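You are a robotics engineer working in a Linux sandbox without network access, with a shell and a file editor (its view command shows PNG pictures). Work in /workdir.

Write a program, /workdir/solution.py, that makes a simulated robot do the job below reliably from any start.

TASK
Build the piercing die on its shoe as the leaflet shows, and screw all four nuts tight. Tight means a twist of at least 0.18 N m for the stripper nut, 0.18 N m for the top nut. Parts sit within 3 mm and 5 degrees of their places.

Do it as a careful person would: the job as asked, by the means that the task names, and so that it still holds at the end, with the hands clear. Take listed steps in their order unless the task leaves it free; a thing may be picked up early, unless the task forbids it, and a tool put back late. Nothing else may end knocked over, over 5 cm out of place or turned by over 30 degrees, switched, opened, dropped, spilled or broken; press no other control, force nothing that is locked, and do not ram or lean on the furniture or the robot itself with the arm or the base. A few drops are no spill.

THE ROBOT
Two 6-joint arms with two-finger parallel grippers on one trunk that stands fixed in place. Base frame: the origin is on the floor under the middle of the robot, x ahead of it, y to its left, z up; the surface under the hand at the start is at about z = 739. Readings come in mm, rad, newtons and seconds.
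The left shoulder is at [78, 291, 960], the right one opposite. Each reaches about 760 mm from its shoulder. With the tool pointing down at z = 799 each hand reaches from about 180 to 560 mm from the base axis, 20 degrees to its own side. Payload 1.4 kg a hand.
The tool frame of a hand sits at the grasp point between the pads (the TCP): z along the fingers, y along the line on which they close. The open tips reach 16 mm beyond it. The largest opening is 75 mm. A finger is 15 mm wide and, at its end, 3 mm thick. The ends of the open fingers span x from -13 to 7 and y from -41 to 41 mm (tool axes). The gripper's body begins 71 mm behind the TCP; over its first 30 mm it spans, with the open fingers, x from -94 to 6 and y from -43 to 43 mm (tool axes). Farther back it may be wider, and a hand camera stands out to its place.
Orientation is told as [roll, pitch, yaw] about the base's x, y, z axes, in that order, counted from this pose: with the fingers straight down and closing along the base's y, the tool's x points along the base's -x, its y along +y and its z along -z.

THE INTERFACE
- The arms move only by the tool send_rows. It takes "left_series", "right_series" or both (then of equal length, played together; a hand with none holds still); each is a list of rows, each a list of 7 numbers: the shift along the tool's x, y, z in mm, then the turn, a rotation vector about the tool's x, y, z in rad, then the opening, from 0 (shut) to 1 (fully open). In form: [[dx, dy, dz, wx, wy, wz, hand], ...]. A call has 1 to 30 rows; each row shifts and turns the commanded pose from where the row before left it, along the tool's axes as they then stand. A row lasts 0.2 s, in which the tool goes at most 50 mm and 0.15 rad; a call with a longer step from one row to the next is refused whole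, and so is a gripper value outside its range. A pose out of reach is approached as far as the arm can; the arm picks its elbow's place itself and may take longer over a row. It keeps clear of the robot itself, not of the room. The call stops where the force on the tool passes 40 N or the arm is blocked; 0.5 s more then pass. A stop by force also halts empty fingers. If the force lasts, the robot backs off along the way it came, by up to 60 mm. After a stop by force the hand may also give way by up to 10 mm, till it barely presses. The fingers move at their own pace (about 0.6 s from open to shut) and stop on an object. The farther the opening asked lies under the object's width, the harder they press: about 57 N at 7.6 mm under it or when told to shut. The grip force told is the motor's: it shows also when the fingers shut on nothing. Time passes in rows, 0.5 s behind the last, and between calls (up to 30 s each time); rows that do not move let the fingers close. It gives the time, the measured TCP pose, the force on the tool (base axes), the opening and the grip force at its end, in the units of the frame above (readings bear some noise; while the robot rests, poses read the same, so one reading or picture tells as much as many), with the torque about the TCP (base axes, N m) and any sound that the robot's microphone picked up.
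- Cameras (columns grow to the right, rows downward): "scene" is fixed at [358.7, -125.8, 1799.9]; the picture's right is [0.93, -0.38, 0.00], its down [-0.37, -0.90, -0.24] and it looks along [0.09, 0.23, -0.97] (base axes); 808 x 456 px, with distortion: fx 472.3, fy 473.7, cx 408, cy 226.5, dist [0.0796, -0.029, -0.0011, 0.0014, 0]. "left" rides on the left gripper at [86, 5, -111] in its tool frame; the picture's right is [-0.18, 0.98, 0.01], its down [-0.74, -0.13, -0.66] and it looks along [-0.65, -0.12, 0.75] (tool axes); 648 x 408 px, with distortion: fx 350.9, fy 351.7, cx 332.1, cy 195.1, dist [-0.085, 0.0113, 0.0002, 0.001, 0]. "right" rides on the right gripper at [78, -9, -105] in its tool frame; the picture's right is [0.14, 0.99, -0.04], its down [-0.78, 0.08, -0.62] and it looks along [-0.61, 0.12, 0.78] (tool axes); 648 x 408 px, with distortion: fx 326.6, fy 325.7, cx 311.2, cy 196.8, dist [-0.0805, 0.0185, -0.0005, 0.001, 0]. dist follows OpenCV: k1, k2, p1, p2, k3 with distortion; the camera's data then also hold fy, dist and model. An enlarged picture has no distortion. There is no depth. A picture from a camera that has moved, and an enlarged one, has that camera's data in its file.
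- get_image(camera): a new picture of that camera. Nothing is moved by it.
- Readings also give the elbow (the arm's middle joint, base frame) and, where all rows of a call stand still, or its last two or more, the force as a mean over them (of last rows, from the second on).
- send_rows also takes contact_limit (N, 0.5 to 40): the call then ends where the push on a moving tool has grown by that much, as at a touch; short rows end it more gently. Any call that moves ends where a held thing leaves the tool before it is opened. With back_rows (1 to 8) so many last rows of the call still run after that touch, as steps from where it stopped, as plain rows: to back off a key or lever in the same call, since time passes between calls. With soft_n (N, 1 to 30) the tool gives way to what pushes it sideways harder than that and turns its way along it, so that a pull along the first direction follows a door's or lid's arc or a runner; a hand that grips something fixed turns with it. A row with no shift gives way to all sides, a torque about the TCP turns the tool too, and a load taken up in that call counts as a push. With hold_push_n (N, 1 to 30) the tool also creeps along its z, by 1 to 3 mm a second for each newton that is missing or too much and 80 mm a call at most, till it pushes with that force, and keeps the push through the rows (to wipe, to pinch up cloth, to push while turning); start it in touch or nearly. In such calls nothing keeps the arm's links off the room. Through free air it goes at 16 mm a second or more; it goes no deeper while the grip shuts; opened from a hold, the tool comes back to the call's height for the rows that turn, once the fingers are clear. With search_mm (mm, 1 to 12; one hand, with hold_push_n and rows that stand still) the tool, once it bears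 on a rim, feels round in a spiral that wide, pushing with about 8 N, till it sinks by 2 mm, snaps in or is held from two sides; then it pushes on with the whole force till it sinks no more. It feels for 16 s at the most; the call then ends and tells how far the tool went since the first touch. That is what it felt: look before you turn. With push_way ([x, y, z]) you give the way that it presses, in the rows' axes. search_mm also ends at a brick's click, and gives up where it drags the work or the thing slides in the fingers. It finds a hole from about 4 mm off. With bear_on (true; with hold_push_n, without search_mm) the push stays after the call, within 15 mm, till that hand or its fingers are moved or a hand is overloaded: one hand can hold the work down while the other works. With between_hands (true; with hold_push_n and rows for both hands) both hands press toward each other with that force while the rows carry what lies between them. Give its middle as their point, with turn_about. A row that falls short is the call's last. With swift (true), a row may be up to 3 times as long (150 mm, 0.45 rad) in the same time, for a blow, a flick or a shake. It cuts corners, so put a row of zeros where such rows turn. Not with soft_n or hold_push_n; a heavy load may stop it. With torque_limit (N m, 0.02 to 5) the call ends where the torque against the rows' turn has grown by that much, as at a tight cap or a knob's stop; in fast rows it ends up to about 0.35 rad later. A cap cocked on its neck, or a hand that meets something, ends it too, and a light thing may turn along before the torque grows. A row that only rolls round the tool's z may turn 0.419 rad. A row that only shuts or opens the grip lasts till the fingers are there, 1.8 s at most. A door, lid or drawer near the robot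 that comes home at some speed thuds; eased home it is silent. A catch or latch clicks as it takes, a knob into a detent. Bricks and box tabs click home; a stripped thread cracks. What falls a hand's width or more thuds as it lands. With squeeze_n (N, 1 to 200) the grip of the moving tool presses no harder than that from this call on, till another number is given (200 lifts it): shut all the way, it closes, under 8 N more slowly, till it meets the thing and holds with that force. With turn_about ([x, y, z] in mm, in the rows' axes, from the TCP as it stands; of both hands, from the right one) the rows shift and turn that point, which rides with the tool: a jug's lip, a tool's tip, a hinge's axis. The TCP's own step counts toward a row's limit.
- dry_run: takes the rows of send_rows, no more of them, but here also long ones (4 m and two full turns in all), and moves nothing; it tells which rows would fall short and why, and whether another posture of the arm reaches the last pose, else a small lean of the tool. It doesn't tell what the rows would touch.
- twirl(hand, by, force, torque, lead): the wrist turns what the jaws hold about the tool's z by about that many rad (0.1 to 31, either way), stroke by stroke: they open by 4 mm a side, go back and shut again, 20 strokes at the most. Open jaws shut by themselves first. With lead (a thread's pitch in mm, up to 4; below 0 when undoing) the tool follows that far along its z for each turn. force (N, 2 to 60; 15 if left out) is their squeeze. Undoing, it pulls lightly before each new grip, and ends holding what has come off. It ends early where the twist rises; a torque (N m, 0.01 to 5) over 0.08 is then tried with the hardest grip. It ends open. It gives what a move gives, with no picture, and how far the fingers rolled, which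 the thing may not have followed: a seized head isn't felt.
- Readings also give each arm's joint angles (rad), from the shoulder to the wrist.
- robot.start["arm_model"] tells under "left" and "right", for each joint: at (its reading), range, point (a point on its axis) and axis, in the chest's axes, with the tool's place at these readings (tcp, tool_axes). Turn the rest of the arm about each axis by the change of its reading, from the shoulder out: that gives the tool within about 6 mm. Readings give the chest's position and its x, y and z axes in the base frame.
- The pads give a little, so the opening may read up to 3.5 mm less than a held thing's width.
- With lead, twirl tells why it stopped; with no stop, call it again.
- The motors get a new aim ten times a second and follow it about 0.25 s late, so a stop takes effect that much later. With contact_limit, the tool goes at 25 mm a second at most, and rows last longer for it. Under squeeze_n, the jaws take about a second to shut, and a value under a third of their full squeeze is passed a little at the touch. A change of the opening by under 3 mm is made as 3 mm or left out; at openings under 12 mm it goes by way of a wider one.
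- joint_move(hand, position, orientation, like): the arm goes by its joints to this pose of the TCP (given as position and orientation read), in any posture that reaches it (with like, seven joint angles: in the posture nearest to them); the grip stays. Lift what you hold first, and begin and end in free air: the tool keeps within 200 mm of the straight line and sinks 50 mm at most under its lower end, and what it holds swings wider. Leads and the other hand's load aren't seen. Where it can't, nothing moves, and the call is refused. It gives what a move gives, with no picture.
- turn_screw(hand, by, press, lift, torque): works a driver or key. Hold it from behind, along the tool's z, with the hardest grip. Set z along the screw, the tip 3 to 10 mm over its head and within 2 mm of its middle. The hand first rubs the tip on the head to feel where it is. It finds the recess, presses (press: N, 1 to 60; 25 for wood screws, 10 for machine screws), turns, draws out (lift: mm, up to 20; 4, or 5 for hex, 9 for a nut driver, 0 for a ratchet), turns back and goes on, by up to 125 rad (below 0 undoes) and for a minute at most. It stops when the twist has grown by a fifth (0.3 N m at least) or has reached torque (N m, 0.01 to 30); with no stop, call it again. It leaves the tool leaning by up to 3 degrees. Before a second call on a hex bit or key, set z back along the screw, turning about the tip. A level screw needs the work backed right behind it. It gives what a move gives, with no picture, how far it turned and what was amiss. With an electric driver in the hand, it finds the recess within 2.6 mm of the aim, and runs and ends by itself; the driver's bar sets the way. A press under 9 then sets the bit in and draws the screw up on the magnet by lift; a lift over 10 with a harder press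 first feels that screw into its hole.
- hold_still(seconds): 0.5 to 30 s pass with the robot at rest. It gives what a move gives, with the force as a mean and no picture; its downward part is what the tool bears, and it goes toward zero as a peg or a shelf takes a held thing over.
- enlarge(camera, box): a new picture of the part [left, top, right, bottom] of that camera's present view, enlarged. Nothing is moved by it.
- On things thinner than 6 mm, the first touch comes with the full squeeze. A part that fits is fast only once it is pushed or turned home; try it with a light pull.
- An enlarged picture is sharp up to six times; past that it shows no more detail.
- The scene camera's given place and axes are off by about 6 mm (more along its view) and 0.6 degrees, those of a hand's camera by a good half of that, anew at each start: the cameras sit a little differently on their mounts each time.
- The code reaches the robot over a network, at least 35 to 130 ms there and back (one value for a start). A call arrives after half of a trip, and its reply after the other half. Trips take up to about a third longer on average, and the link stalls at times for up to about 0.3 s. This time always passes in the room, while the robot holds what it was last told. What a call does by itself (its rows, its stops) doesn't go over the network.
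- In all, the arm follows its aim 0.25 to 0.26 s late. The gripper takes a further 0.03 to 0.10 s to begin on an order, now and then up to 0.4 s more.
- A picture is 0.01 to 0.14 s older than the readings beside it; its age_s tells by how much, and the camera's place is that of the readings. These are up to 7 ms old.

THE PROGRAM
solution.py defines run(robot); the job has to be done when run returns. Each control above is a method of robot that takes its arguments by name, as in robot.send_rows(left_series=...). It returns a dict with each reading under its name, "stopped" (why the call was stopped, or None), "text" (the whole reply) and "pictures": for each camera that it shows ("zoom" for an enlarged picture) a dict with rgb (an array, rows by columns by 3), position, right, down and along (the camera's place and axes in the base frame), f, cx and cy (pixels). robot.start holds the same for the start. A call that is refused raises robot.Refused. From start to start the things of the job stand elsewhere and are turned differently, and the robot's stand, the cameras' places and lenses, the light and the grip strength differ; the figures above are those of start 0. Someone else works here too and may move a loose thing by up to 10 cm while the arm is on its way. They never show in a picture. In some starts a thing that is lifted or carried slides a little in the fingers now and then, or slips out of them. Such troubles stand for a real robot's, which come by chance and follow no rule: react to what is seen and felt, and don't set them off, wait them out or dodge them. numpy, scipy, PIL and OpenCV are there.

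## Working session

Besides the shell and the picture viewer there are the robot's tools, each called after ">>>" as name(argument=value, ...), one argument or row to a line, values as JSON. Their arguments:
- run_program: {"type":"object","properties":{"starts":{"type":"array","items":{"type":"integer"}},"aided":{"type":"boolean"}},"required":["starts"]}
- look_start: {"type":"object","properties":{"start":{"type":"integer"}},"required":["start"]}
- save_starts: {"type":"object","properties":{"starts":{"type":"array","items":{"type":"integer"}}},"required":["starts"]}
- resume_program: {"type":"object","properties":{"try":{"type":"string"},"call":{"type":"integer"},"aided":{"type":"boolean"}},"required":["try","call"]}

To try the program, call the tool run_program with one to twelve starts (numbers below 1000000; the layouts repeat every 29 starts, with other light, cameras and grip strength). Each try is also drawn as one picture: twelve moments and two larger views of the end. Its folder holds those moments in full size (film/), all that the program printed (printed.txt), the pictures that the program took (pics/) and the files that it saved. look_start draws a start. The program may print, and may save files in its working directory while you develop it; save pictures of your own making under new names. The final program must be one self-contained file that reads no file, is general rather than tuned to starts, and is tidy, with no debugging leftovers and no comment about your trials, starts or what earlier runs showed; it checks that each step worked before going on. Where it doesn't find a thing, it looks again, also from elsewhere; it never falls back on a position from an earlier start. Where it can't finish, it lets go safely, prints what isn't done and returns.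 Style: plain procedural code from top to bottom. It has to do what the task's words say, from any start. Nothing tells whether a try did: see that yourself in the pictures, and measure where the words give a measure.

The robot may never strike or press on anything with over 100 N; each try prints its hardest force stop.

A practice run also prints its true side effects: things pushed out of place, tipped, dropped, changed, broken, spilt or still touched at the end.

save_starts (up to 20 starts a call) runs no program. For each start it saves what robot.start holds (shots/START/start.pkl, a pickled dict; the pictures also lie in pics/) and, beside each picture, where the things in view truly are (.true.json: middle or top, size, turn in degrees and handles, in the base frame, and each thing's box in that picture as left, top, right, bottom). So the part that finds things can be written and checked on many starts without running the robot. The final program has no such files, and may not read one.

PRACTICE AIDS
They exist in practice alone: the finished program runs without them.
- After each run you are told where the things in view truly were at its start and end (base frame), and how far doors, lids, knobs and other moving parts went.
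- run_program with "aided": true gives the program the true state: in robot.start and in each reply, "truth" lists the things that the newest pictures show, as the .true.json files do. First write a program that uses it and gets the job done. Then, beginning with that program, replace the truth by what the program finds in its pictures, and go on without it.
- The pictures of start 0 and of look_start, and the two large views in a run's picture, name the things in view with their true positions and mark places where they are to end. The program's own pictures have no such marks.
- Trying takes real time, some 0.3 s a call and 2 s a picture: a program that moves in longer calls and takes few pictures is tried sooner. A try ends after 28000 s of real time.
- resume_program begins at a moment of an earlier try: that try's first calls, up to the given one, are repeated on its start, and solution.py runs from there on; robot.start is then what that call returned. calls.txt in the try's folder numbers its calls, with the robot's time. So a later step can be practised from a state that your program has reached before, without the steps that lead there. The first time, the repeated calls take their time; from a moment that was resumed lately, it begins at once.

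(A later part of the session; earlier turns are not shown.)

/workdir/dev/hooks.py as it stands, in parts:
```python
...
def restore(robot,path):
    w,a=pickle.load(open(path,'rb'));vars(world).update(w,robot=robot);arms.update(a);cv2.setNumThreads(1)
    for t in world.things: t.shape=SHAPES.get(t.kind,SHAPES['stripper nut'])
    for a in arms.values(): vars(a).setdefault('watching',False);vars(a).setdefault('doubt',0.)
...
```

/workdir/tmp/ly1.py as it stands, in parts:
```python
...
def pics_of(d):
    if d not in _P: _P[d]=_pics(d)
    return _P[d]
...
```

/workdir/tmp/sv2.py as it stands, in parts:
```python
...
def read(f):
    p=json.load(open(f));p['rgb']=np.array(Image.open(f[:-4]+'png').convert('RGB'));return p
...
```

```bash
cd /workdir && cat dev/hooks.py | head -220; python3 tmp/u2.py 046 | cut -c1-170 | head -70
```

```text
# development hooks: logging, truth, pictures
import glob,pickle,time,os,sys,traceback
for _f in sorted(glob.glob(SRC+'/*.py')): exec(compile(open(_f).read(),_f,'exec'))
np.set_printoptions(precision=2,suppress=True,linewidth=200)
from PIL import Image
D=Record(calls=0,log=None,truth={},clock=0,npic=0,save=True,t0=time.time(),lastreply=None,verbose=False)
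def log(*a):
    if D.log is None: D.log=open('log.txt','w')
    print('[%d %.0f]'%(D.calls,D.clock),*[round(float(x),2) if isinstance(x,(float,np.floating)) else x for x in a],file=D.log,flush=True)
def deg(d): return np.r_[d[:3],np.degrees(d[3:])]
STD=('stopped','text','clock','chest position','chest axes','pictures','truth','arm_model','stops so far')
class Wrap:
    def __init__(s,r): s.r=r;s.start=r.start;s.Refused=r.Refused
    def __getattr__(s,n):
        def f(**k):
            D.calls+=1
            if time.time()-D.t0>getattr(D,'limit',1e9): raise RuntimeError('dev time limit')
            r=getattr(s.r,n)(**k)
            D.clock=r.get('clock',D.clock)
            if 'truth' in r: D.truth=r['truth']
            ex={a:b for a,b in r.items() if a not in STD and not a.startswith(('left_','right_')) and 'joints allow' not in a}
            if 'left_position' in r: D.lastreply=r
            if r.get('stopped') or (ex and n not in('enlarge','get_image')): log('  !',n,r.get('stopped'),ex)
            return r
        return f
def draw(view,edges):
    im=(255*(view.rgb/255.)**.7).astype(np.uint8)
    for p in edges:
        q=np.round(p).astype(int)
        if 0<=q[0]<im.shape[1]-1 and 0<=q[1]<im.shape[0]-1: im[q[1]:q[1]+2,q[0]:q[0]+2]=(255,0,255)
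    return im
def sheet(ims,name,cols=3):
    ims=[cv2.resize(i,ims[0].shape[1::-1]) for i in ims]
    while len(ims)%cols: ims.append(ims[0]*0)
    Image.fromarray(np.vstack([np.hstack(ims[i:i+cols]) for i in range(0,len(ims),cols)])).save(name)
def snap(view,edges,label):
    D.npic+=1
    if D.save:
        os.makedirs('dbg',exist_ok=True)
        im=draw(view,edges);cv2.putText(im,'%d %s'%(D.npic,label),(4,14),0,.5,(255,255,0),1)
        cv2.imwrite('dbg/%04d.jpg'%D.npic,im[...,::-1],[1,88])
    return D.npic
_fit_thing=fit_thing
def fit_thing(views,thing,spread,*a,**k):
    f=_fit_thing(views,thing,spread,*a,**k)
    if getattr(D,'quiet',0): return f
    ids=[]
    for v in views:
        p,w=visible_edges(v,thing,f.pose,obstacles(thing),2.)
        ids.append(snap(v,edge_pixels(v,f.pose,p,w)[0] if len(p) else [],'%s %.2f'%(thing.kind,f.share)))
    log('   fit',ids,thing.kind,'share',f.share,f.count,'d',deg(difference(thing.pose,f.pose)))
    return f
_sight_fingers=sight_fingers
def sight_fingers(arm,views):
    f=_sight_fingers(arm,views)
    ids=[snap(v,edge_pixels(v,f.pose,*finger_edges(v.hands[0][1]))[0],'fingers') for v in views]
    for v in views: v.levels={}
    if D.verbose: pickle.dump(views,open('fingers_%s.pkl'%arm.hand,'wb'))
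    log('fingers',arm.hand,ids,f.share,f.pose[:3,3],np.sqrt(np.diag(f.covariance))[:3]);return f
def checkpoint(name):
    w={k:v for k,v in vars(world).items() if k!='robot'}
    pickle.dump((w,arms),open('state_%s.pkl'%name,'wb'));log('CHECKPOINT',name,'call',D.calls)
def restore(robot,path):
    w,a=pickle.load(open(path,'rb'));vars(world).update(w,robot=robot);arms.update(a);cv2.setNumThreads(1)
    for t in world.things: t.shape=SHAPES.get(t.kind,SHAPES['stripper nut'])
    for a in arms.values(): vars(a).setdefault('watching',False);vars(a).setdefault('doubt',0.)
def truth_pose(t): return upright(t['centre'][:2]+[t['foot_top_z'][0]],np.radians(t['yaw']))
def truth_things(tr):
    L=[new_thing(t['name'].replace('die shoe','shoe'),truth_pose(t)) for t in tr]
    for k in('guide pillar','headed punch'):
        a,b=[t.pose[:3,3] for t in L if t.kind==k]
        L.append(new_thing('rack',upright(np.r_[(a+b)[:2]/2,L[0].pose[2,3]],np.arctan2(*(a-b)[1::-1]))))
    return L
def guarded(f):
    def run(robot):
        try: f(Wrap(robot))
        except Exception: log(traceback.format_exc());print('EXC',traceback.format_exc().splitlines()[-1])
        log('end cpu',time.process_time(),'wall',time.time()-D.t0,'MB',__import__('resource').getrusage(0).ru_maxrss//1000)
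    return run

def wrap(name,after=None,before=None,quiet=False):
    inner=globals()[name]
    def f(*a,**k):
        if before: before(*a,**k)
        n=D.calls;t=time.process_time();D.quiet=getattr(D,'quiet',0)+quiet
        try: r=inner(*a,**k)
        except (Missing,Unfinished) as e:
            if not hasattr(e,'told'):
                e.told=1;tb=traceback.extract_tb(e.__traceback__)[-1]
                log('RAISE',name,type(e).__name__,getattr(e.args[0],'kind',e.args[0]),'at',tb.name,tb.lineno)
            raise
        finally: D.quiet-=quiet
        D.n=D.calls-n;D.cpu=time.process_time()-t
        if after: after(r,*a,**k)
        return r
    globals()[name]=f
def show(view,thing,label):
    p,w=visible_edges(view,thing,thing.pose,obstacles(thing),2.)
    return snap(view,edge_pixels(view,thing.pose,p,w)[0] if len(p) else [],label)
def brief(t): return '%s(%.0f,%.0f,%.1f y%.0f l%.0f)'%(t.kind,*t.pose[:2,3],t.pose[2,3]-world.table,np.degrees(yaw_of(t.pose)),np.degrees(lean_of(t.pose)))
def tool(p): return '(%.0f,%.0f,%.0f y%.0f t%.0f)'%(*p[:3,3],np.degrees(yaw_of(p)),np.degrees(np.pi-lean_of(p)))
def _keep(v,*a,**k): D.view=v
wrap('look_at',_keep)
wrap('travel',lambda r,arm,goal:log('   travel',arm.hand,tool(goal),'miss',deg(difference(goal,arm.pose)).round(1)))
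wrap('steer',lambda r,arm,goal,*a,**k:log('   steer',D.n,deg(difference(goal,arm.pose)).round(1)))
wrap('match_die',lambda r,view,base:log('match_die',r,brief(base),show(view,base,'match'),'cpu',D.cpu),quiet=True)
wrap('proposals',quiet=True)
wrap('merged',lambda r,f:r and log('cand',r[0].kind,' '.join('%s w%.0f s%.3f'%(brief(t)[len(t.kind):],t.worth,t.size) for t in r[:5])))
wrap('lying_about',lambda r,view,kind,*a:log('lying',[brief(t) for t in r],show(view,r[0],'lying') if r else snap(view,[],'none')))
wrap('height_on_axis',lambda r,arm,thing,*a:log('   height',r,show(D.view,thing,'height %.1f'%r),true_err(thing)),quiet=True)
wrap('calibrate',lambda r,arm:log('CALIB',arm.hand,r,len(world.sightings),'off',np.degrees(arm.offset),'mount',deg(arm.mount_error),'k %.4f'%world.scale,'table',world.table,brief(world.shoe)))
wrap('survey',lambda r:(log('SURVEY',[brief(t) for t in world.things],'lacking',[s.kind for s in STEPS if lacking(s.kind)]),checkpoint('survey')))
wrap('seek',lambda r,kind,lost:log('SEEK found',brief(world.things[-1])),lambda kind,lost:log('SEEK',kind,lost and brief(lost)))
wrap('find_die',None,lambda base,arm=None:log('FIND_DIE',base.kind))
wrap('grip_part',lambda r,g:log('  gripped',g.arm.opening,'of',g.width,brief(g.thing)),
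     lambda g:log('GRIP',brief(g.thing),g.arm.hand,'cost',g.cost,'take',tool(g.thing.pose@g.frame),'give',tool(g.goal@g.frame)))
wrap('press_on_top',lambda r,*a:log('  pressed',D.n))
wrap('bear_down',lambda r,arm,force,floor:log('   bear',D.n,force,push_of(arm),'over floor',arm.pose[2,3]-floor))
wrap('work_in',lambda r,*a:log('  WORK',r,D.n))
def true_err(thing):
    tr=D.truth if isinstance(D.truth,list) else sum(D.truth.values(),[])
    b=fitted('punch plate') or [world.shoe];b=b[0]
    s=[t for t in tr if t['name']==b.kind.replace('shoe','die shoe')];c=[t for t in tr if t['name']==thing.kind]
    if not s or not c: return ''
    c=min(c,key=lambda t:length(t['centre']-middle_of(thing)));p=truth_pose(s[0]);p=upright(p[:3,3],yaw_of(b.pose)+wrapped(yaw_of(p)-yaw_of(b.pose),np.pi))
    e=middle_of(thing)-carry(b.pose@inverse(p),c['centre'])
    return 'ERR %s tilt %s'%(e.round(1),c.get('tilt')) if length(e)<40 else ''
wrap('miss_of',lambda r,arm,base,seat,*a:log('  miss',deg(r).round(1),'axis',on_axis(arm,r).round(1),'push',push_of(arm),true_err(arm.held)))
wrap('set_down',lambda r,arm,goal:log('  set down'),lambda arm,goal:log('SET_DOWN',goal[:3,3]))
wrap('insert',lambda r,*a:log('  inserted'))
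wrap('start_nut',lambda r,*a:log('  nut started'))
if 'stroke' in globals(): wrap('stroke',lambda r,arm,nut,sweep,squeeze,pace:log('  stroke',sweep,squeeze,'twist %.3f'%r,'F',arm.force))
else: wrap('turn_nut',lambda r,arm,nut,s:log('  stroke',s.sweep,s.squeeze,'twist %.3f%s'%(r[0],'S'*r[1]),'F',arm.force,tool(arm.pose),brief(world.shoe)))
wrap('screw_down',lambda r,*a:log('  tight'))
wrap('inspect')
wrap('choose_grasp')
wrap('fit_part',lambda r,step,place:log('DONE',step.kind,place,'wall %.0f'%(time.time()-D.t0)),lambda step,place:log('FIT',step.kind,place))
wrap('build',lambda r,step,place:checkpoint('%d'%len(fitted())))
job=run
def carry_on(robot,path,until=None):
    restore(robot,path)
    for step in STEPS:
        base=fitted(step.base)[0]
        for place in sorted(step.places,key=lambda x:-carry(base.pose,[x,0,0])[0])[len(fitted(step.kind)):]:
            if until and len(fitted())>=until: return
            build(step,place)
def where(kind):
    tr=world.robot.r.get_image(camera='scene').get('truth',[]);D.calls+=1
    tr=tr if isinstance(tr,list) else sum(tr.values(),[])
    log('TRUTH',kind,[(t['centre'],t.get('tilt')) for t in tr if t['name']==kind])
wrap('seek',None,lambda kind,lost:where(kind))
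wrap('best_lookout',lambda r,arm,worker,place:log('  LOOKOUT',r is not None and tool(r),'worker',tool(worker.pose),'cpu',D.cpu))
def _cc(r,arm,base):
    log('   cross',r,[show(v,arm.held,'cross') for v in D.last_views] if r else '','cpu',D.cpu)
_ft2=fit_thing
def fit_thing(views,*a,**k):
    D.last_views=views
    if len(views)<2: return _ft2(views,*a,**k)
    f=_fit_thing(views,*a,**k);log('    two',f.share,f.count,deg(difference(a[0].pose,f.pose)).round(1),np.degrees(lean_of(f.pose)));return f
wrap('cross_check_hold',_cc)
20 [338 s | h -2.0 l 0.4 p 5 t 1/? | raw -2.4 0.4 h -2.8 l 0.2 p -8 t 1/? +
20 [464 s | h -1.6 l 0.8 p 5 t 8/5 | raw -3.4 0.6 h -4.1 l 0.2 p -9 t 6/0 +
20 [899 t | h -2.3 l 0.4 p 3 t 1/1 | raw -3.0 0.1 h -3.1 l 0.1 p -2 t 2/0 +
20 [1004 t | h -1.7 l 0.8 p 6 t 2/? | raw -2.3 0.5 h -2.7 l 0.1 p -7 t 2/? +
24 [398 s | h -1.7 l 0.7 p 8 t 3/0 | raw -2.8 0.1 h -2.8 l 0.1 p -11 t 3/0 +
24 [524 s | h -2.0 l 1.0 p 5 t 4/? | raw -2.2 0.8 h -3.3 l 0.3 p -12 t 5/? +
24 [1065 t | h -1.9 l 0.7 p 4 t 1/? | raw -2.1 0.2 h -1.9 l 0.1 p -7 t 1/? +
24 [1195 t | h -2.3 l 0.4 p 8 t 3/0 | raw -2.6 0.5 h -2.9 l 0.5 p 1 t 3/0 +
52 [426 s | h -2.0 l 0.1 p 9 t 2/? | raw -3.3 0.8 h -2.1 l 0.0 p -9 t 3/? +
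52 [573 s | h -2.1 l 0.7 p 7 t 2/0 | raw -1.9 0.2 h -1.7 l 0.2 p -4 t 2/0 +
52 [992 t | h -2.3 l 0.1 p 6 t 2/? | raw -2.4 0.2 h -2.1 l 0.0 p -6 t 1/? +
52 [1118 t | h -2.4 l 0.3 p 7 t 4/0 | raw -2.4 0.5 h -3.0 l 0.4 p -1 t 4/0 +
57 [345 s | h -1.6 l 0.5 p 5 t 5/0 | raw -2.5 0.6 h -2.5 l 0.6 p -1 t 4/0 +
57 [471 s | h -0.7 l 0.6 p 6 t 1/? | raw -1.3 0.2 h -1.3 l 0.2 p 1 t 0/? +
57 [954 t | h -1.2 l 0.6 p 5 t 3/? | raw -1.3 0.5 h -2.0 l 0.1 p -8 t 3/? +
57 [1078 t | h -1.4 l 0.1 p 7 t 1/1 | raw -1.0 0.3 h -1.2 l 0.2 p -1 t 2/0 +
58 [366 s | h 0.1 l 0.6 p 4 t 1/0 | raw 2.2 1.5 h 0.7 l 0.3 p -7 t 1/0 | raw 2.2 1.5 h 0.8 l 0.3 p -10 t 1/0 +
58 [515 s | h -0.1 l 0.2 p 7 t 1/? | raw -0.8 0.5 h -0.4 l 0.1 p -5 t 0/? +
59 [366 s | h -2.0 l 0.5 p 6 t 4/0 | raw -2.8 0.1 h -2.8 l 0.1 p -0 t 3/0 +
59 [500 s | h -1.4 l 0.7 p 7 t 0/0 | raw -2.2 0.5 h -2.0 l 0.4 p -1 t 2/0 +
59 [1000 t | h -2.5 l 0.8 p 6 t 3/1 | raw -2.6 0.9 h -1.9 l 0.1 p -6 t 2/? +
59 [1131 t | h -1.6 l 0.8 p 8 t 3/1 | raw -1.5 0.7 h -2.0 l 0.0 p -2 t 2/0 +
60 [345 s | h -1.6 l 0.8 p 4 t 3/0 | raw -1.5 0.8 h -2.7 l 0.1 p -12 t 4/0 +
60 [470 s | h -1.6 l 0.1 p 4 t 1/? | raw -1.4 0.5 h -1.4 l 0.5 p -6 t 1/? +
60 [941 t | h -1.5 l 1.1 p 5 t 3/? | raw -1.9 0.8 h -2.8 l 0.0 p -8 t 4/? +
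60 [1056 t | h -0.6 l 0.8 p 8 t 7/7 | raw -0.3 0.9 h -0.9 l 0.3 p -2 t 9/7 +
67 [356 s | h -1.6 l 0.6 p 5 t 3/0 | raw -2.6 0.4 h -2.9 l 0.4 p -6 t 4/? +
67 [478 s | h -2.2 l 0.4 p 4 t 2/0 | raw -2.5 0.2 h -2.3 l 0.1 p -5 t 1/0 +
67 [964 t | h -2.3 l 0.4 p 4 t 1/? | raw -1.9 0.4 h -2.2 l 0.2 p -8 t 1/? +
67 [1079 t | h -2.3 l 0.6 p 5 t 3/0 | raw -2.0 0.6 h -2.9 l 0.0 p -2 t 4/0 +
70 [325 s | h -0.8 l 0.8 p 6 t 3/? | raw -0.5 1.0 h -1.7 l 0.3 p -5 t 4/? +
70 [516 s | h -0.3 l 0.9 p 6 t 4/0 | raw -0.7 1.4 h -2.5 l 0.4 p -7 t 4/0 +
70 [1076 t | h -0.7 l 0.9 p 9 t 3/0 | raw -0.7 0.5 h -1.4 l 0.1 p -2 t 4/1 +
70 [1225 t | h -0.1 l 0.4 p 9 t 6/6 | raw 3.1 0.8 h 4.1 l 0.1 p -1 t 5/5 -
70 [1239 t | h -1.1 l 0.1 p 6 t 1/0 | raw -1.6 0.2 h -1.7 l 0.1 p -2 t 2/0 +
71 [430 s | h -1.6 l 0.4 p 6 t 3/? | raw -2.1 1.0 h -3.1 l 0.5 p -8 t 3/? +
71 [544 s | h -2.1 l 0.9 p 4 t 5/0 | raw -2.1 0.9 h -3.4 l 0.0 p -5 t 5/0 +
71 [1004 t | h -1.6 l 0.5 p 8 t 3/? | raw -1.5 1.1 h -2.7 l 0.1 p -7 t 4/? +
71 [1139 t | h -1.3 l 0.4 p 5 t 6/6 | raw 2.2 2.1 h 0.7 l 1.7 p -2 t 8/5 | raw 3.0 4.1 h 0.3 l 3.5 p -0 t 8/6 +
74 [427 s | h -0.8 l 0.2 p 6 t 2/0 | raw -0.6 0.1 h -0.6 l 0.2 p -10 t 2/0 +
74 [568 s | h -0.5 l 1.0 p 4 t 4/0 | raw -0.7 0.8 h -1.8 l 0.0 p -1 t 5/0 +
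74 [1054 t | h -0.7 l 0.4 p 4 t 2/0 | raw -0.2 0.4 h -0.5 l 0.2 p -6 t 0/0 +
74 [1269 t | h -0.3 l 0.2 p 7 t 2/? | raw -0.5 0.1 h -0.3 l 0.1 p 1 t 2/? +
76 [440 s | h -0.9 l 0.7 p 7 t 4/0 | raw -0.7 1.2 h -2.1 l 0.3 p -7 t 4/0 +
76 [579 s | h 0.4 l 0.5 p 5 t 3/? | raw -0.3 0.7 h -1.2 l 0.4 p 0 t 5/? +
76 [1105 t | h -1.0 l 0.4 p 9 t 2/? | raw -0.7 0.4 h -0.3 l 0.1 p -7 t 0/? +
76 [1253 t | h -0.1 l 1.2 p 8 t 1/2 | raw -0.1 1.3 h -1.4 l 0.6 p -7 t 5/2 +
```

```bash
cd /workdir && cat dev/W; cat dev/ed.py; dev/W 046_start71 1140 1260 190 'travel|cand|lying' | head -70
```

```text
#!/bin/bash
awk -v a=$2 -v b=$3 '{n=substr($1,2)+0} n>=a && n<=b' /workdir/runs/$1/log.txt | grep -vE "${5:-two |cross |  fit }" | sed 's/  */ /g' | cut -c1-${4:-150}; echo
def sub(path,old,new,cnt=1):
    path='/workdir/'+path
    s=open(path).read();assert old in s,(path,old);open(path,'w').write(s.replace(old,new,cnt))
def func(path,name,new):
    """replace top-level def name by new text (or append)"""
    import re
    path='/workdir/'+path;s=open(path).read()
    m=re.search(r'^def %s\(.*?(?=^\S|\Z)'%name,s[:],re.S|re.M)
    if m:
        i=m.start();j=re.search(r'^[^\s)]',s[i+1+s[i:].index('\n'):],re.M);j=len(s) if j is None else i+1+s[i:].index('\n')+j.start()
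        s=s[:i]+(new.strip('\n')+('\n\n\n' if j<len(s) else '\n') if new else '')+s[j:]
    else: s=s.rstrip('\n')+'\n\n\n'+new.strip('\n')+'\n'
    open(path,'w').write(s)
[1143 1819] fit [703] punch plate share 0.77 259 d [4.32 1.21 1.74 0.1 0.44 0.19]
[1143 1819] cross False cpu 0.0
[1144 1819] fit [704] top nut share 0.74 77 d [ 0.55 -0.78 -0.42 -0.08 1.17 0.08]
[1144 1819] miss [ 1.9 1. -10.3 2.6 -7.2 93.7] axis [ 0.8 1.5 -8.8] push -1.65 ERR [-0.3 0.6 0.4] tilt 5
[1146 1821] fit [705] punch plate share 0.79 261 d [1. 0.85 0.73 0.13 0.42 0.07]
[1146 1821] cross False cpu 0.0
[1147 1821] fit [706] top nut share 0.76 77 d [ 0.6 -0.07 -0.25 -0.49 0.45 0.08]
[1147 1821] miss [ 3.5 2.2 -11.1 3.7 -7.4 93.6] axis [ 1.6 3.1 -8.4] push -0.35 ERR [-0.9 0.4 0.2] tilt 6
[1148 1823] nut started
[1153 1832] fit [707] punch plate share 0.76 238 d [-3.55 0.26 -1.2 0.62 0.37 -0.02]
[1153 1832] fit [708] punch plate share 0.76 238 d [-3.55 0.27 -1.2 0.62 0.37 -0.01]
[1153 1832] fit [709] punch plate share 0.76 237 d [-3.55 0.28 -1.21 0.62 0.37 -0.01]
[1155 1834] steer 1 [ 0.7 0.1 0.7 -0. -0.1 0.7]
[1159 1834] RAISE height_on_axis Missing top nut at height_on_axis 406
[1160 1837] FIND_DIE punch plate
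[1163 1844] match_die True punch plate(444,-36,77.0 y117 l0) 710 cpu 0.69
[1164 1844] TRUTH top nut [([293.0, -36.0, 747.0], 180), ([468.0, -72.0, 853.0], 0)]
[1164 1844] SEEK top nut top nut(420,-2,106.2 y177 l1)
[1173 1874] fit [714] top nut share 0.4 165 d [ 1.06 2.02 -0.06 0.3 -0.01 -5.42]
[1173 1874] fit [715] top nut share 0.27 161 d [-0.38 2.07 -0.1 0.47 0.24 -5.74]
[1173 1874] fit [716] top nut share 0.15 158 d [-1.6 1.44 -0.11 0.17 0.26 -6.2 ]
[1173 1874] fit [717] top nut share 0.17 129 d [ 0.36 -0.51 -0.1 0.01 0.65 -1.07]
[1173 1874] fit [718] top nut share 0.21 124 d [-0.34 -0.92 -0.09 -0.11 0.17 3. ]
[1173 1874] fit [719] top nut share 0.41 116 d [ 0.79 -2.72 -0. 0.48 -0.22 11.06]
[1173 1874] fit [720] top nut share 0.49 116 d [-0.7 -2.16 0.02 0.7 -0.03 -4.86]
[1173 1874] fit [721] top nut share 0.3 120 d [-0.3 -2.95 -0.02 0.02 0.01 -9.43]
[1173 1874] fit [722] top nut share 0.2 126 d [-0.61 -0.35 -0.01 -0.05 -0.08 -5.46]
[1173 1874] fit [723] top nut share 0.16 141 d [-0.06 -1.6 -0.07 -0.01 -0.15 -6.8 ]
[1173 1874] fit [724] top nut share 0.17 160 d [ 1.23 0.36 -0.13 -0.12 0.19 2.75]
[1173 1874] fit [725] top nut share 0.34 163 d [-0.07 2.46 -0.11 0.12 -0.06 8.92]
[1176 1888] fit [727] top nut share 0.36 120 d [ 0.48 -0.91 -0.36 0. -0.63 -4.94]
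[1176 1888] fit [728] top nut share 0.35 120 d [-0.53 2.63 -0.47 0.5 -0.71 5.25]
[1176 1888] fit [729] top nut share 0.22 123 d [-2.1 1.15 -0.1 -0.41 0.22 -3.1 ]
[1176 1888] fit [730] top nut share 0.17 127 d [-4.77 0.22 0.01 1.19 0.12 5.39]
[1176 1888] fit [731] top nut share 0.12 159 d [-0.9 -0.01 0.03 -0.32 -0.23 4.65]
[1176 1888] fit [732] top nut share 0.17 158 d [-1.45 -0.32 0.01 -0.02 -0.03 -8.62]
[1176 1888] fit [733] top nut share 0.19 159 d [-0.56 -0.55 0.13 -0.13 1.12 7.61]
[1176 1888] fit [734] top nut share 0.16 160 d [-0.78 -0.66 -0.15 0.53 -0.85 -1.79]
[1176 1888] fit [735] top nut share 0.18 158 d [ 0.29 -1.5 0.05 -0.4 0.22 -3.93]
[1176 1888] fit [736] top nut share 0.11 159 d [-1.06 0.57 -0.04 0.8 0.06 2.25]
[1176 1888] fit [737] top nut share 0.21 127 d [-3.58 -1.13 -0.13 -0.4 -0.25 -2.92]
[1176 1888] fit [738] top nut share 0.27 123 d [-0.41 -1.08 -0.06 -0.06 -0.13 3.18]
[1176 1888] SEEK found top nut(285,-35,15.1 y0 l180)
[1176 1888] FIT top nut 36
[1176 1888] GRIP top nut(285,-35,15.1 y0 l180) right cost 4.45 take (288,-43,755 y-70 t40) give (336,-7,767 y60 t45)
[1178 1899] fit [740] top nut share 0.67 137 d [-2.84 1.36 -2.34 0. 0. 0. ]
[1178 1899] fit [741] top nut share 0.67 136 d [-2.87 1.35 -2.15 0. 0. 0. ]
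[1178 1899] fit [742] top nut share 0.67 137 d [-2.84 1.36 -2.33 0. 0. 0. ]
[1180 1902] steer 2 [ 0.9 1. 1.8 0.6 0.1 -0.1]
[1181 1902] fit [743] top nut share 0.65 133 d [-1.1 0.62 -1.83 0. 0. 0. ]
[1182 1903] ! send_rows stopped in row 4 (right hand): the force on the tool passed its limit at 40 N (the readings are from after the stop); the commanded pose is now the measured one {'sto
[1183 1904] steer 2 [-2.7 -0.7 8.5 0.2 1. 0.1]
[1184 1904] fit [744] top nut share 0.67 135 d [-2.28 -0.24 -3.01 0. 0. 0. ]
[1185 1905] ! send_rows stopped in row 3 (right hand): the force on the tool passed its limit at 55 N (the readings are from after the stop); the commanded pose is now the measured one {'sto
[1186 1906] ! send_rows stopped in row 3 (right hand): the force on the tool passed its limit at 45 N (the readings are from after the stop); the commanded pose is now the measured one {'sto
[1187 1908] ! send_rows stopped in row 3 (right hand): the force on the tool passed its limit at 42 N (the readings are from after the stop); the commanded pose is now the measured one {'sto
[1188 1909] steer 4 [-2.2 -1.8 11.7 1.2 1.3 0.2]
[1190 1912] RAISE grip_part Unfinished the fingers do not get round the top nut at grip_part 96
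[1190 1912] FIT top nut 36
[1190 1912] RAISE choose_grasp Unfinished a fallen top nut cannot be stood up at choose_grasp 17
[1191 1912] TRUTH top nut [([293.0, -36.0, 747.0], 180), ([468.0, -72.0, 853.0], 0)]
[1191 1912] SEEK top nut None
[1200 1950] fit [748] top nut share 0.23 160 d [ 0.28 -0.97 -0.02 -0.24 0. -2.42]
[1200 1950] fit [749] top nut share 0.23 159 d [ 0.18 -0.72 0.03 -0.12 -0.07 -3.17]
[1200 1950] fit [750] top nut share 0.21 159 d [-1.23 0.84 0.01 0.16 0.25 -3.76]
[1200 1950] fit [751] top nut share 0.19 159 d [-0.17 -0.41 0.04 0. -0.1 2.01]
[1200 1950] fit [752] top nut share 0.16 129 d [-1.03 0.08 0.06 -0.3 0.59 -6.14]
[1200 1950] fit [753] top nut share 0.19 124 d [-0.94 0. -0.07 -0.49 0.3 -3.51]
[1200 1950] fit [754] top nut share 0.24 122 d [-0.07 1.12 -0.03 -0.6 -0.03 6.2 ]
[1200 1950] fit [755] top nut share 0.12 123 d [-1.66 -0.73 -0.12 0.19 0.11 -3.11]
```

```bash
cd /workdir && python3 - <<'E'
import re
s=open('src/40_vision.py').read()
for n in ('outline','model_edges','solid_hull','hidden','visible_edges','fit_thing','colours_of'):
    m=re.search(r'^def %s\(.*?(?=^def |^[A-Z_]+ =|\Z)'%n,s,re.S|re.M);print(m.group(0).rstrip());print()
E
cat tmp/rp.py tmp/sv2.py dev/drop.py
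```

```text
def outline(x, y, long, wide, radius, z, step):
    """Points round a rounded rectangle, anticlockwise, and the outline's direction at each."""
    points, ways = [], []
    count = max(3, round(radius * np.pi / 2 / step))
    for quarter, signs in enumerate(((1, 1), (-1, 1), (-1, -1), (1, -1))):
        centre = np.array([x + signs[0] * (long - radius), y + signs[1] * (wide - radius), z])
        angles = (quarter + (np.arange(count) + .5) / count) * np.pi / 2
        side = 2 * ((long, wide)[quarter % 2] - radius)
        straight = round(side / step / 1.5)
        along = np.r_[np.zeros(count), (np.arange(straight) + .5) / max(straight, 1) * side]
        angles = np.r_[angles, np.full(straight, (quarter + 1) * np.pi / 2)]
        ways.append(np.stack([-np.sin(angles), np.cos(angles), 0 * angles], 1))
        points.append(centre + radius * np.stack([np.cos(angles), np.sin(angles), 0 * angles], 1) + along[:, None] * ways[-1])
    return np.vstack(points), np.vstack(ways)

def model_edges(form, eye, step):
    """Points on the edges of a shape that an eye sees, with the edges' directions, at nominal size."""
    parts = []
    for x, y, long, wide, radius, foot, top, chamfer in form.solids:
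        points, ways = outline(x, y, long, wide, radius, foot, step)
        outward = np.cross(ways, UP)
        facing = (unit(eye - points) * outward).sum(1) > .1
        if form.plain:
            rim = points + (top - chamfer) * UP
            rim += chamfer * (UP - outward) * (((eye - rim) * (UP + outward)).sum(1) < 0)[:, None]
            upper, lower = facing != (eye[2] > top), facing != (eye[2] < foot)
            parts.append((rim[upper], ways[upper]))
        else:
            lower = facing | (eye[2] < foot)
            parts.append(outline(x, y, long - chamfer, wide - chamfer, radius - chamfer, top, step))
        parts.append((points[lower], ways[lower]))
        heights = np.arange(foot + step / 2, top - chamfer, step)
        for corner in {(sx * (long - radius), sy * (wide - radius)) for sx in (1, -1) for sy in (1, -1)}:
            sight = eye[:2] - [x, y] - corner
            for side in (1, -1) if length(sight) > 1.5 * radius else ():
                angle = np.arctan2(sight[1], sight[0]) + side * np.arccos(radius / length(sight))
                outward = np.array([np.cos(angle), np.sin(angle)])
                if min(outward * corner) > -1e-6:
                    parts.append((np.r_[radius * outward + corner + [x, y], 0] + np.outer(heights, UP), np.outer(0 * heights + side, UP)))
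    for x, y, diameter, z in form.holes:
        points, ways = outline(x, y, diameter / 2, diameter / 2, diameter / 2, z if eye[2] > 0 else 0, .7 * step)
        parts.append((points, -ways))
    points, ways = (np.vstack(group) for group in zip(*parts))
    seen = ~hidden(points, eye, [solid_hull(solid, -.15) for solid in form.solids])
    points[:, 2] += form.pitch * (np.arctan2(points[:, 1], points[:, 0]) / (2 * np.pi) % 1 - points[:, 2] / form.top)
    return points[seen], ways[seen]

def solid_hull(solid, grow):
    x, y, long, wide, radius, foot, top, chamfer = solid
    sides = PRISM_FACES[:16, :2]
    return PRISM_FACES, np.r_[sides @ [x, y] + abs(sides) @ [long - radius, wide - radius] + .98 * radius, top, -foot] + grow

def hidden(points, eye, hulls):
    """Which points have one of the convex hulls between them and the eye."""
    covered = np.zeros(len(points), bool)
    for faces, limits in hulls:
        rates = (eye - points) @ faces.T
        rates[abs(rates) < 1e-9] = 1e-9
        reach = (limits - points @ faces.T) / rates
        covered |= np.where(rates < 0, reach, 0).max(1, initial=0) < np.where(rates > 0, reach, 1).min(1, initial=1)
    return covered

def visible_edges(view, thing, pose, others, step):
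    """Points on the edges that a view shows of a thing, and their directions. Parts on a base help where they hide it."""
    if thing.seat is not None:
        die = pose @ inverse(thing.seat)
        others = [other if other.seat is None else Record(**{**vars(other), 'pose': die @ other.seat}) for other in others]
    points, ways = model_edges(thing.shape, carry(inverse(pose), view.pose[:3, 3]) / world.scale, step)
    points = points * world.scale
    clear = in_sight(view, carry(pose, points), others)
    points, ways = points[clear], ways[clear]
    helpers = fitted('backing plate') if thing.kind == 'punch plate' else []
    if thing is world.shoe and (len(points) * step < 300 or len(view.hands) > 1):
        helpers = fitted('stripper plate') + fitted('guide pillar')
    for part in helpers:
        mount = inverse(thing.seat) @ part.seat
        more, along = visible_edges(view, part, pose @ mount, obstacles(part), step)
        points, ways = np.vstack([points, carry(mount, more)]), np.vstack([ways, along @ mount[:3, :3].T])
    return points, ways

def fit_thing(views, thing, spread, reaches=(3, 1.5, .8), start=None, about=None):
    """Fits a thing's pose; spread counts along the base's axes at the thing's foot unless another frame is given."""
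    others = obstacles(thing)
    step = 1.5 if thing.shape.radius < 30 else 2.5
    start, about = thing.pose if start is None else start, frame(thing.pose[:3, 3]) if about is None else about
    turns, reaches = (np.arange(10) * np.pi / 5, (6, 3, 1.3)) if thing.shape.pitch else ([0], reaches)
    edges_in = lambda view, pose: visible_edges(view, thing, pose, others, step)
    fits = [fit_edges(views, edges_in, start @ turn, spread, reaches, thing.pose @ turn, about, thing.shape.circular)
            for turn in (upright((0, 0, 0), yaw) for yaw in turns)]
    found = max(fits, key=lambda fit: fit.share)
    if thing.shape.circular:
        found.pose = found.pose @ upright((0, 0, 0), -yaw_of(inverse(thing.pose) @ found.pose))
    return found

def colours_of(view, thing):
    """The colours just inside a thing's edges, without glints."""
    places, normals = edge_pixels(view, thing.pose, *visible_edges(view, thing, thing.pose, [], 2))
    if len(places) < 20:
        return None
    per_mm = view.lens[0, 0] / length(thing.pose[:3, 3] - view.pose[:3, 3])
    colours = sample(smoothed(view, 1), (places - 2.5 * per_mm * normals)[None])[0]
    return colours[colours.max(1) <= max(235, np.percentile(colours.max(1), 20))]

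exec(open('/workdir/tmp/sv2.py').read())
def replay(run,call,hand,opening):
    """sets the arm to where it was at that picture and makes look() give that picture"""
    f=pics_of('/workdir/runs/'+run)[call]
    p=read(f);a=arms[hand]
    a.reading=camera_pose(p)@inverse(a.told_mount);a.reading[:3,:3]=rotation(rotation_vector(a.reading))
    a.pose=a.aim=true_pose(a,a.reading);a.opening=opening
    if a.held: a.held.pose=a.pose@a.hold
    a.pic=p
    globals()['look']=lambda arm,pts:make_view(arm.pic,arm)
    tf=f[:-5]+'.true.json'
    if os.path.exists(tf):
        D.truth=json.load(open(tf));D.truth=D.truth.get('things') if isinstance(D.truth,dict) else D.truth
    return a
SRC='/workdir/src'
exec(open('/workdir/dev/hooks.py').read())
import json,re
D.quiet=1;log=lambda *a:None;D.save=False
def pics_of(d):
    F=sorted((f for f in glob.glob(d+'/pics/*[a-z].json') if 'true' not in f),key=lambda f:int(os.path.basename(f).split('_')[0]))[3:]
    C=[int(l.split()[0]) for l in open(d+'/calls.txt') if l.split()[0].isdigit() and l.split()[3] in('enlarge','get_image')]
    return dict(zip(C,F))
def read(f):
    p=json.load(open(f));p['rgb']=np.array(Image.open(f[:-4]+'png').convert('RGB'));return p
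def load(d):
    """survey views of a run"""
    if os.path.exists(d+'/survey.pkl'):
        restore(None,d+'/state_cal.pkl');V=pickle.load(open(d+'/survey.pkl','rb'))['views']
        for v in V: v.hand=min(HANDS,key=lambda h:abs(arms[h].lens-v.lens).sum())
    else:
        restore(None,d+'/state_survey.pkl');V=[]
        last=int(re.findall(r'CHECKPOINT survey call (\d+)',open(d+'/log.txt').read())[0])
        for c,f in pics_of(d).items():
            h=f.split('_')[-1][:-5]
            if c<=last and h in HANDS:
                p=read(f);a=arms[h];cp=camera_pose(p);cp[:3,:3]=rotation(rotation_vector(cp));a.reading=cp@inverse(a.told_mount);a.pose=true_pose(a,a.reading);a.opening=0
                if not hasattr(a,'greys'): a.greys=[np.ones(3)]
                V.append(make_view(p,a));V[-1].hand=h
    for t in world.things: t.shape=SHAPES.get(t.kind,t.shape)
    for h in HANDS:
        if len(getattr(arms[h],'greys',[]))>1: continue
        G=[colours_of(v,world.shoe) for v in V if v.hand==h];G=[np.median(g,0) for g in G if g is not None and len(g)>100];g=np.median([g/g.mean() for g in G],0)
        for v in V:
            if v.hand==h: v.grey=g
    return V
DIRS=sorted(os.path.dirname(f) for f in glob.glob('/workdir/runs/*/survey.pkl')+glob.glob('/workdir/runs/032*/state_survey.pkl'))
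def crop(v,p,r=45,n=160):
    c=carry(inverse(v.pose),p);q=pixels(v.lens,c);h=r*v.lens[0,0]/c[2]
    M=np.array([[2*h/n,0,q[0]-h],[0,2*h/n,q[1]-h]]);return cv2.warpAffine(v.rgb,M,(n,n),flags=cv2.INTER_CUBIC|cv2.WARP_INVERSE_MAP)
# practice harness: lays parts down on purpose, to try the recovery
def drop(kind,tilt,height):
    if lacking(kind): seek(kind,None)
    th=min(loose(kind),key=lambda t:t.pose[0,3]-abs(t.pose[1,3])/3)
    S,room=free_spots(th,25);order=np.argsort(length(S[:,:2,3]-[400,0])-12*room)
    for i in order[:20]:
        g=best_grasp(th,S[i],15,True)
        if g: break
    arm=g.arm;grip_part(g);lift_part(arm)
    p=g.goal@inverse(arm.hold);p=turned(p,-(tilt-(np.pi-lean_of(p)))*p[:3,1])
    p=shifted(p,(world.table+height-carry(p@inverse(arm.pose),box_corners(th))[:,2].min())*UP)
    p=shifted(p,max(0,8-clearance(p[None],body_points(arm),obstacles(th))[0])*UP)
    travel(arm,p);arm.held=None;set_grip(arm,75);log('DROPPED',kind);rise_clear(arm)
    return th
def recover(kind,tilt,height):
    try: lost=drop(kind,tilt,height)
    except (Missing,Unfinished) as e: log('NODROP',kind);return
    world.things=obstacles(lost)
    for i in range(7):
        try:
            empty_hands()
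            seek(kind,lost);th=world.things[-1]
            if lean_of(th.pose)<.6: where(kind);log('RECOVERED',kind,i);return
            choose_grasp(kind,world.shoe.pose,30)
        except Missing as m: lost=m.args[0];world.things=obstacles(lost)
        except Unfinished as e:
            log('UNREC',kind,e);return
    log('UNREC',kind)
_place=place_part
def place_part(step,*a):
    if step.kind in D.drops:
        D.drops.remove(step.kind);raise Missing(drop(step.kind,.9,8))
    return _place(step,*a)
def test(robot):
    start_up(robot);get_bearings();survey()
    for kind,tilt,height in D.small: recover(kind,tilt,height)
    for step in STEPS[4:8]:
        base=fitted(step.base)[0]
        for place in sorted(step.places,key=lambda x:-carry(base.pose,[x,0,0])[0]): build(step,place)
```

```bash
cd /workdir && cat > tmp/ud.py <<'E'
exec(open('/workdir/tmp/rp.py').read())
restore(None,'/workdir/runs/046_start58/state_15.pkl')
P=pics_of('/workdir/runs/046_start58')
print([(c,os.path.basename(f)) for c,f in P.items() if 1085<=c<=1132])
E
python3 tmp/ud.py; dev/W 046_start58 1070 1135 170 'two |cross |  fit |cand|steer' | head -50
```

```text
[(1085, '1147_left.json'), (1087, '1149_zoom.json'), (1089, '1151_left.json'), (1091, '1153_zoom.json'), (1093, '1155_left.json'), (1095, '1157_left.json'), (1097, '1159_left.json'), (1099, '1161_left.json'), (1101, '1163_left.json'), (1103, '1165_left.json'), (1105, '1167_left.json'), (1107, '1169_zoom.json'), (1109, '1171_zoom.json'), (1111, '1173_zoom.json'), (1113, '1175_zoom.json'), (1117, '1179_scene.json'), (1119, '1181_left.json'), (1121, '1183_left.json'), (1123, '1185_left.json'), (1125, '1187_left.json'), (1127, '1189_left.json'), (1129, '1191_zoom.json'), (1131, '1193_zoom.json')]
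[1070 1579] lying [] 701
[1071 1582] travel right (426,-98,900 y20 t5) miss [ 1.6 -1. -0.6 0. -0.1 -0.3]
[1072 1582] lying [] 702
[1073 1584] travel right (493,-111,900 y20 t15) miss [-0.3 0.2 0.2 -0.1 0.2 -0.1]
[1074 1584] lying [] 703
[1075 1588] travel right (270,-430,965 y-29 t9) miss [ 0.1 -1.5 1.2 -0.1 0.1 -0.1]
[1076 1592] travel left (510,103,900 y-10 t15) miss [-1.2 -1.8 -0.4 -0.1 0.3 -0.3]
[1077 1592] lying [] 704
[1078 1595] travel left (444,100,900 y-20 t5) miss [ 0.8 0.1 -0.9 0.2 -0. 0.3]
[1079 1595] lying [] 705
[1080 1598] travel left (358,95,900 y-20 t0) miss [ 0.4 -1.1 -1.1 -0.1 -0.1 0.2]
[1081 1598] lying [] 706
[1082 1601] travel left (270,91,900 y-70 t0) miss [ 1.6 -0.4 -0.5 -0.2 -0.2 0.2]
[1083 1601] lying [] 707
[1084 1604] travel left (270,251,900 y-70 t0) miss [ 1.8 1.8 1.2 0.2 -0.4 0.1]
[1085 1604] lying ['backing plate(484,321,0.0 y71 l2)'] 708
[1086 1607] travel left (485,325,816 y-30 t20) miss [-0.6 0.8 0.2 0.3 0. -0.2]
[1087 1607] lying [] 709
[1088 1613] travel left (248,231,900 y100 t0) miss [ 1. -0.4 0.9 -0. -0.1 0. ]
[1089 1613] lying ['backing plate(485,326,0.0 y73 l3)'] 710
[1090 1616] travel left (480,327,817 y60 t20) miss [-0.2 -2.4 -0.2 -0.6 0.2 0.1]
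[1091 1616] lying [] 711
[1092 1620] travel left (356,254,900 y-10 t0) miss [ 0.4 0.3 -1.3 -0.1 -0. -0.1]
[1093 1620] lying [] 712
[1094 1622] travel left (439,253,900 y-0 t5) miss [-0. 0.5 -0.3 0.1 0.1 -0. ]
[1095 1622] lying [] 713
[1096 1624] travel left (526,260,900 y-10 t10) miss [-1.4 -0. -0.5 0.2 -0.1 -0.1]
[1097 1624] lying [] 714
[1098 1626] travel left (505,405,900 y10 t15) miss [-1.8 1.9 -0.8 0.4 0.2 0.3]
[1099 1626] lying [] 715
[1100 1628] travel left (437,410,900 y10 t5) miss [ 0.3 0.3 -0.3 0.1 0.3 0. ]
[1101 1628] lying [] 716
[1102 1630] travel left (351,412,900 y10 t0) miss [ 0.6 -0.5 -1.2 -0. -0.3 -0.3]
[1103 1630] lying [] 717
[1104 1634] travel left (275,395,900 y-80 t5) miss [ 1.7 -0.4 1.1 0.1 -0.2 0.1]
[1105 1634] lying ['backing plate(481,319,-0.0 y70 l1)'] 718
[1106 1638] travel left (484,323,816 y-40 t20) miss [-1. 1.1 0.2 0.4 0.1 -0.2]
[1107 1638] lying ['backing plate(480,315,0.0 y72 l1)'] 719
[1107 1638] SEEK found backing plate(480,315,-0.0 y72 l0)
[1107 1638] FIT backing plate 0
[1107 1638] GRIP backing plate(480,315,-0.0 y72 l0) left cost 4.35 take (479,318,764 y-58 t25) give (531,74,852 y-47 t25)
[1108 1640] travel left (479,318,800 y-58 t25) miss [0.4 0.6 0.3 0.2 0.3 0.3]
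[1116 1648] RAISE grip_part Missing backing plate at grip_part 100
[1117 1648] TRUTH backing plate [([472.0, 324.0, 749.0], 180)]
[1117 1648] SEEK backing plate backing plate(476,321,8.2 y72 l0)
[1118 1651] travel left (455,335,900 y-0 t5) miss [-0.3 -1.8 -0.6 -0.3 -0.1 -0.1]
[1119 1651] lying [] 729
[1120 1653] travel left (552,335,900 y-0 t15) miss [-1.3 0. -0.8 -0.2 0.2 0.4]
[1121 1653] lying [] 730
[1122 1656] travel left (487,448,900 y10 t10) miss [-0.5 3.4 -1.9 -0.1 -0.1 -0.3]
```

```bash
cd /workdir && python3 - <<'E'
from PIL import Image
d='runs/046_start58/pics/'
ims=[Image.open(d+n+'.png').convert('RGB').resize((648,408)) for n in('1149_zoom','1153_zoom','1169_zoom','1181_left')]
s=Image.new('RGB',(1296,816))
for i,m in enumerate(ims): s.paste(m,(648*(i%2),408*(i//2)))
s.save('tmp/a.png')
E
```

```text
(no output)
```

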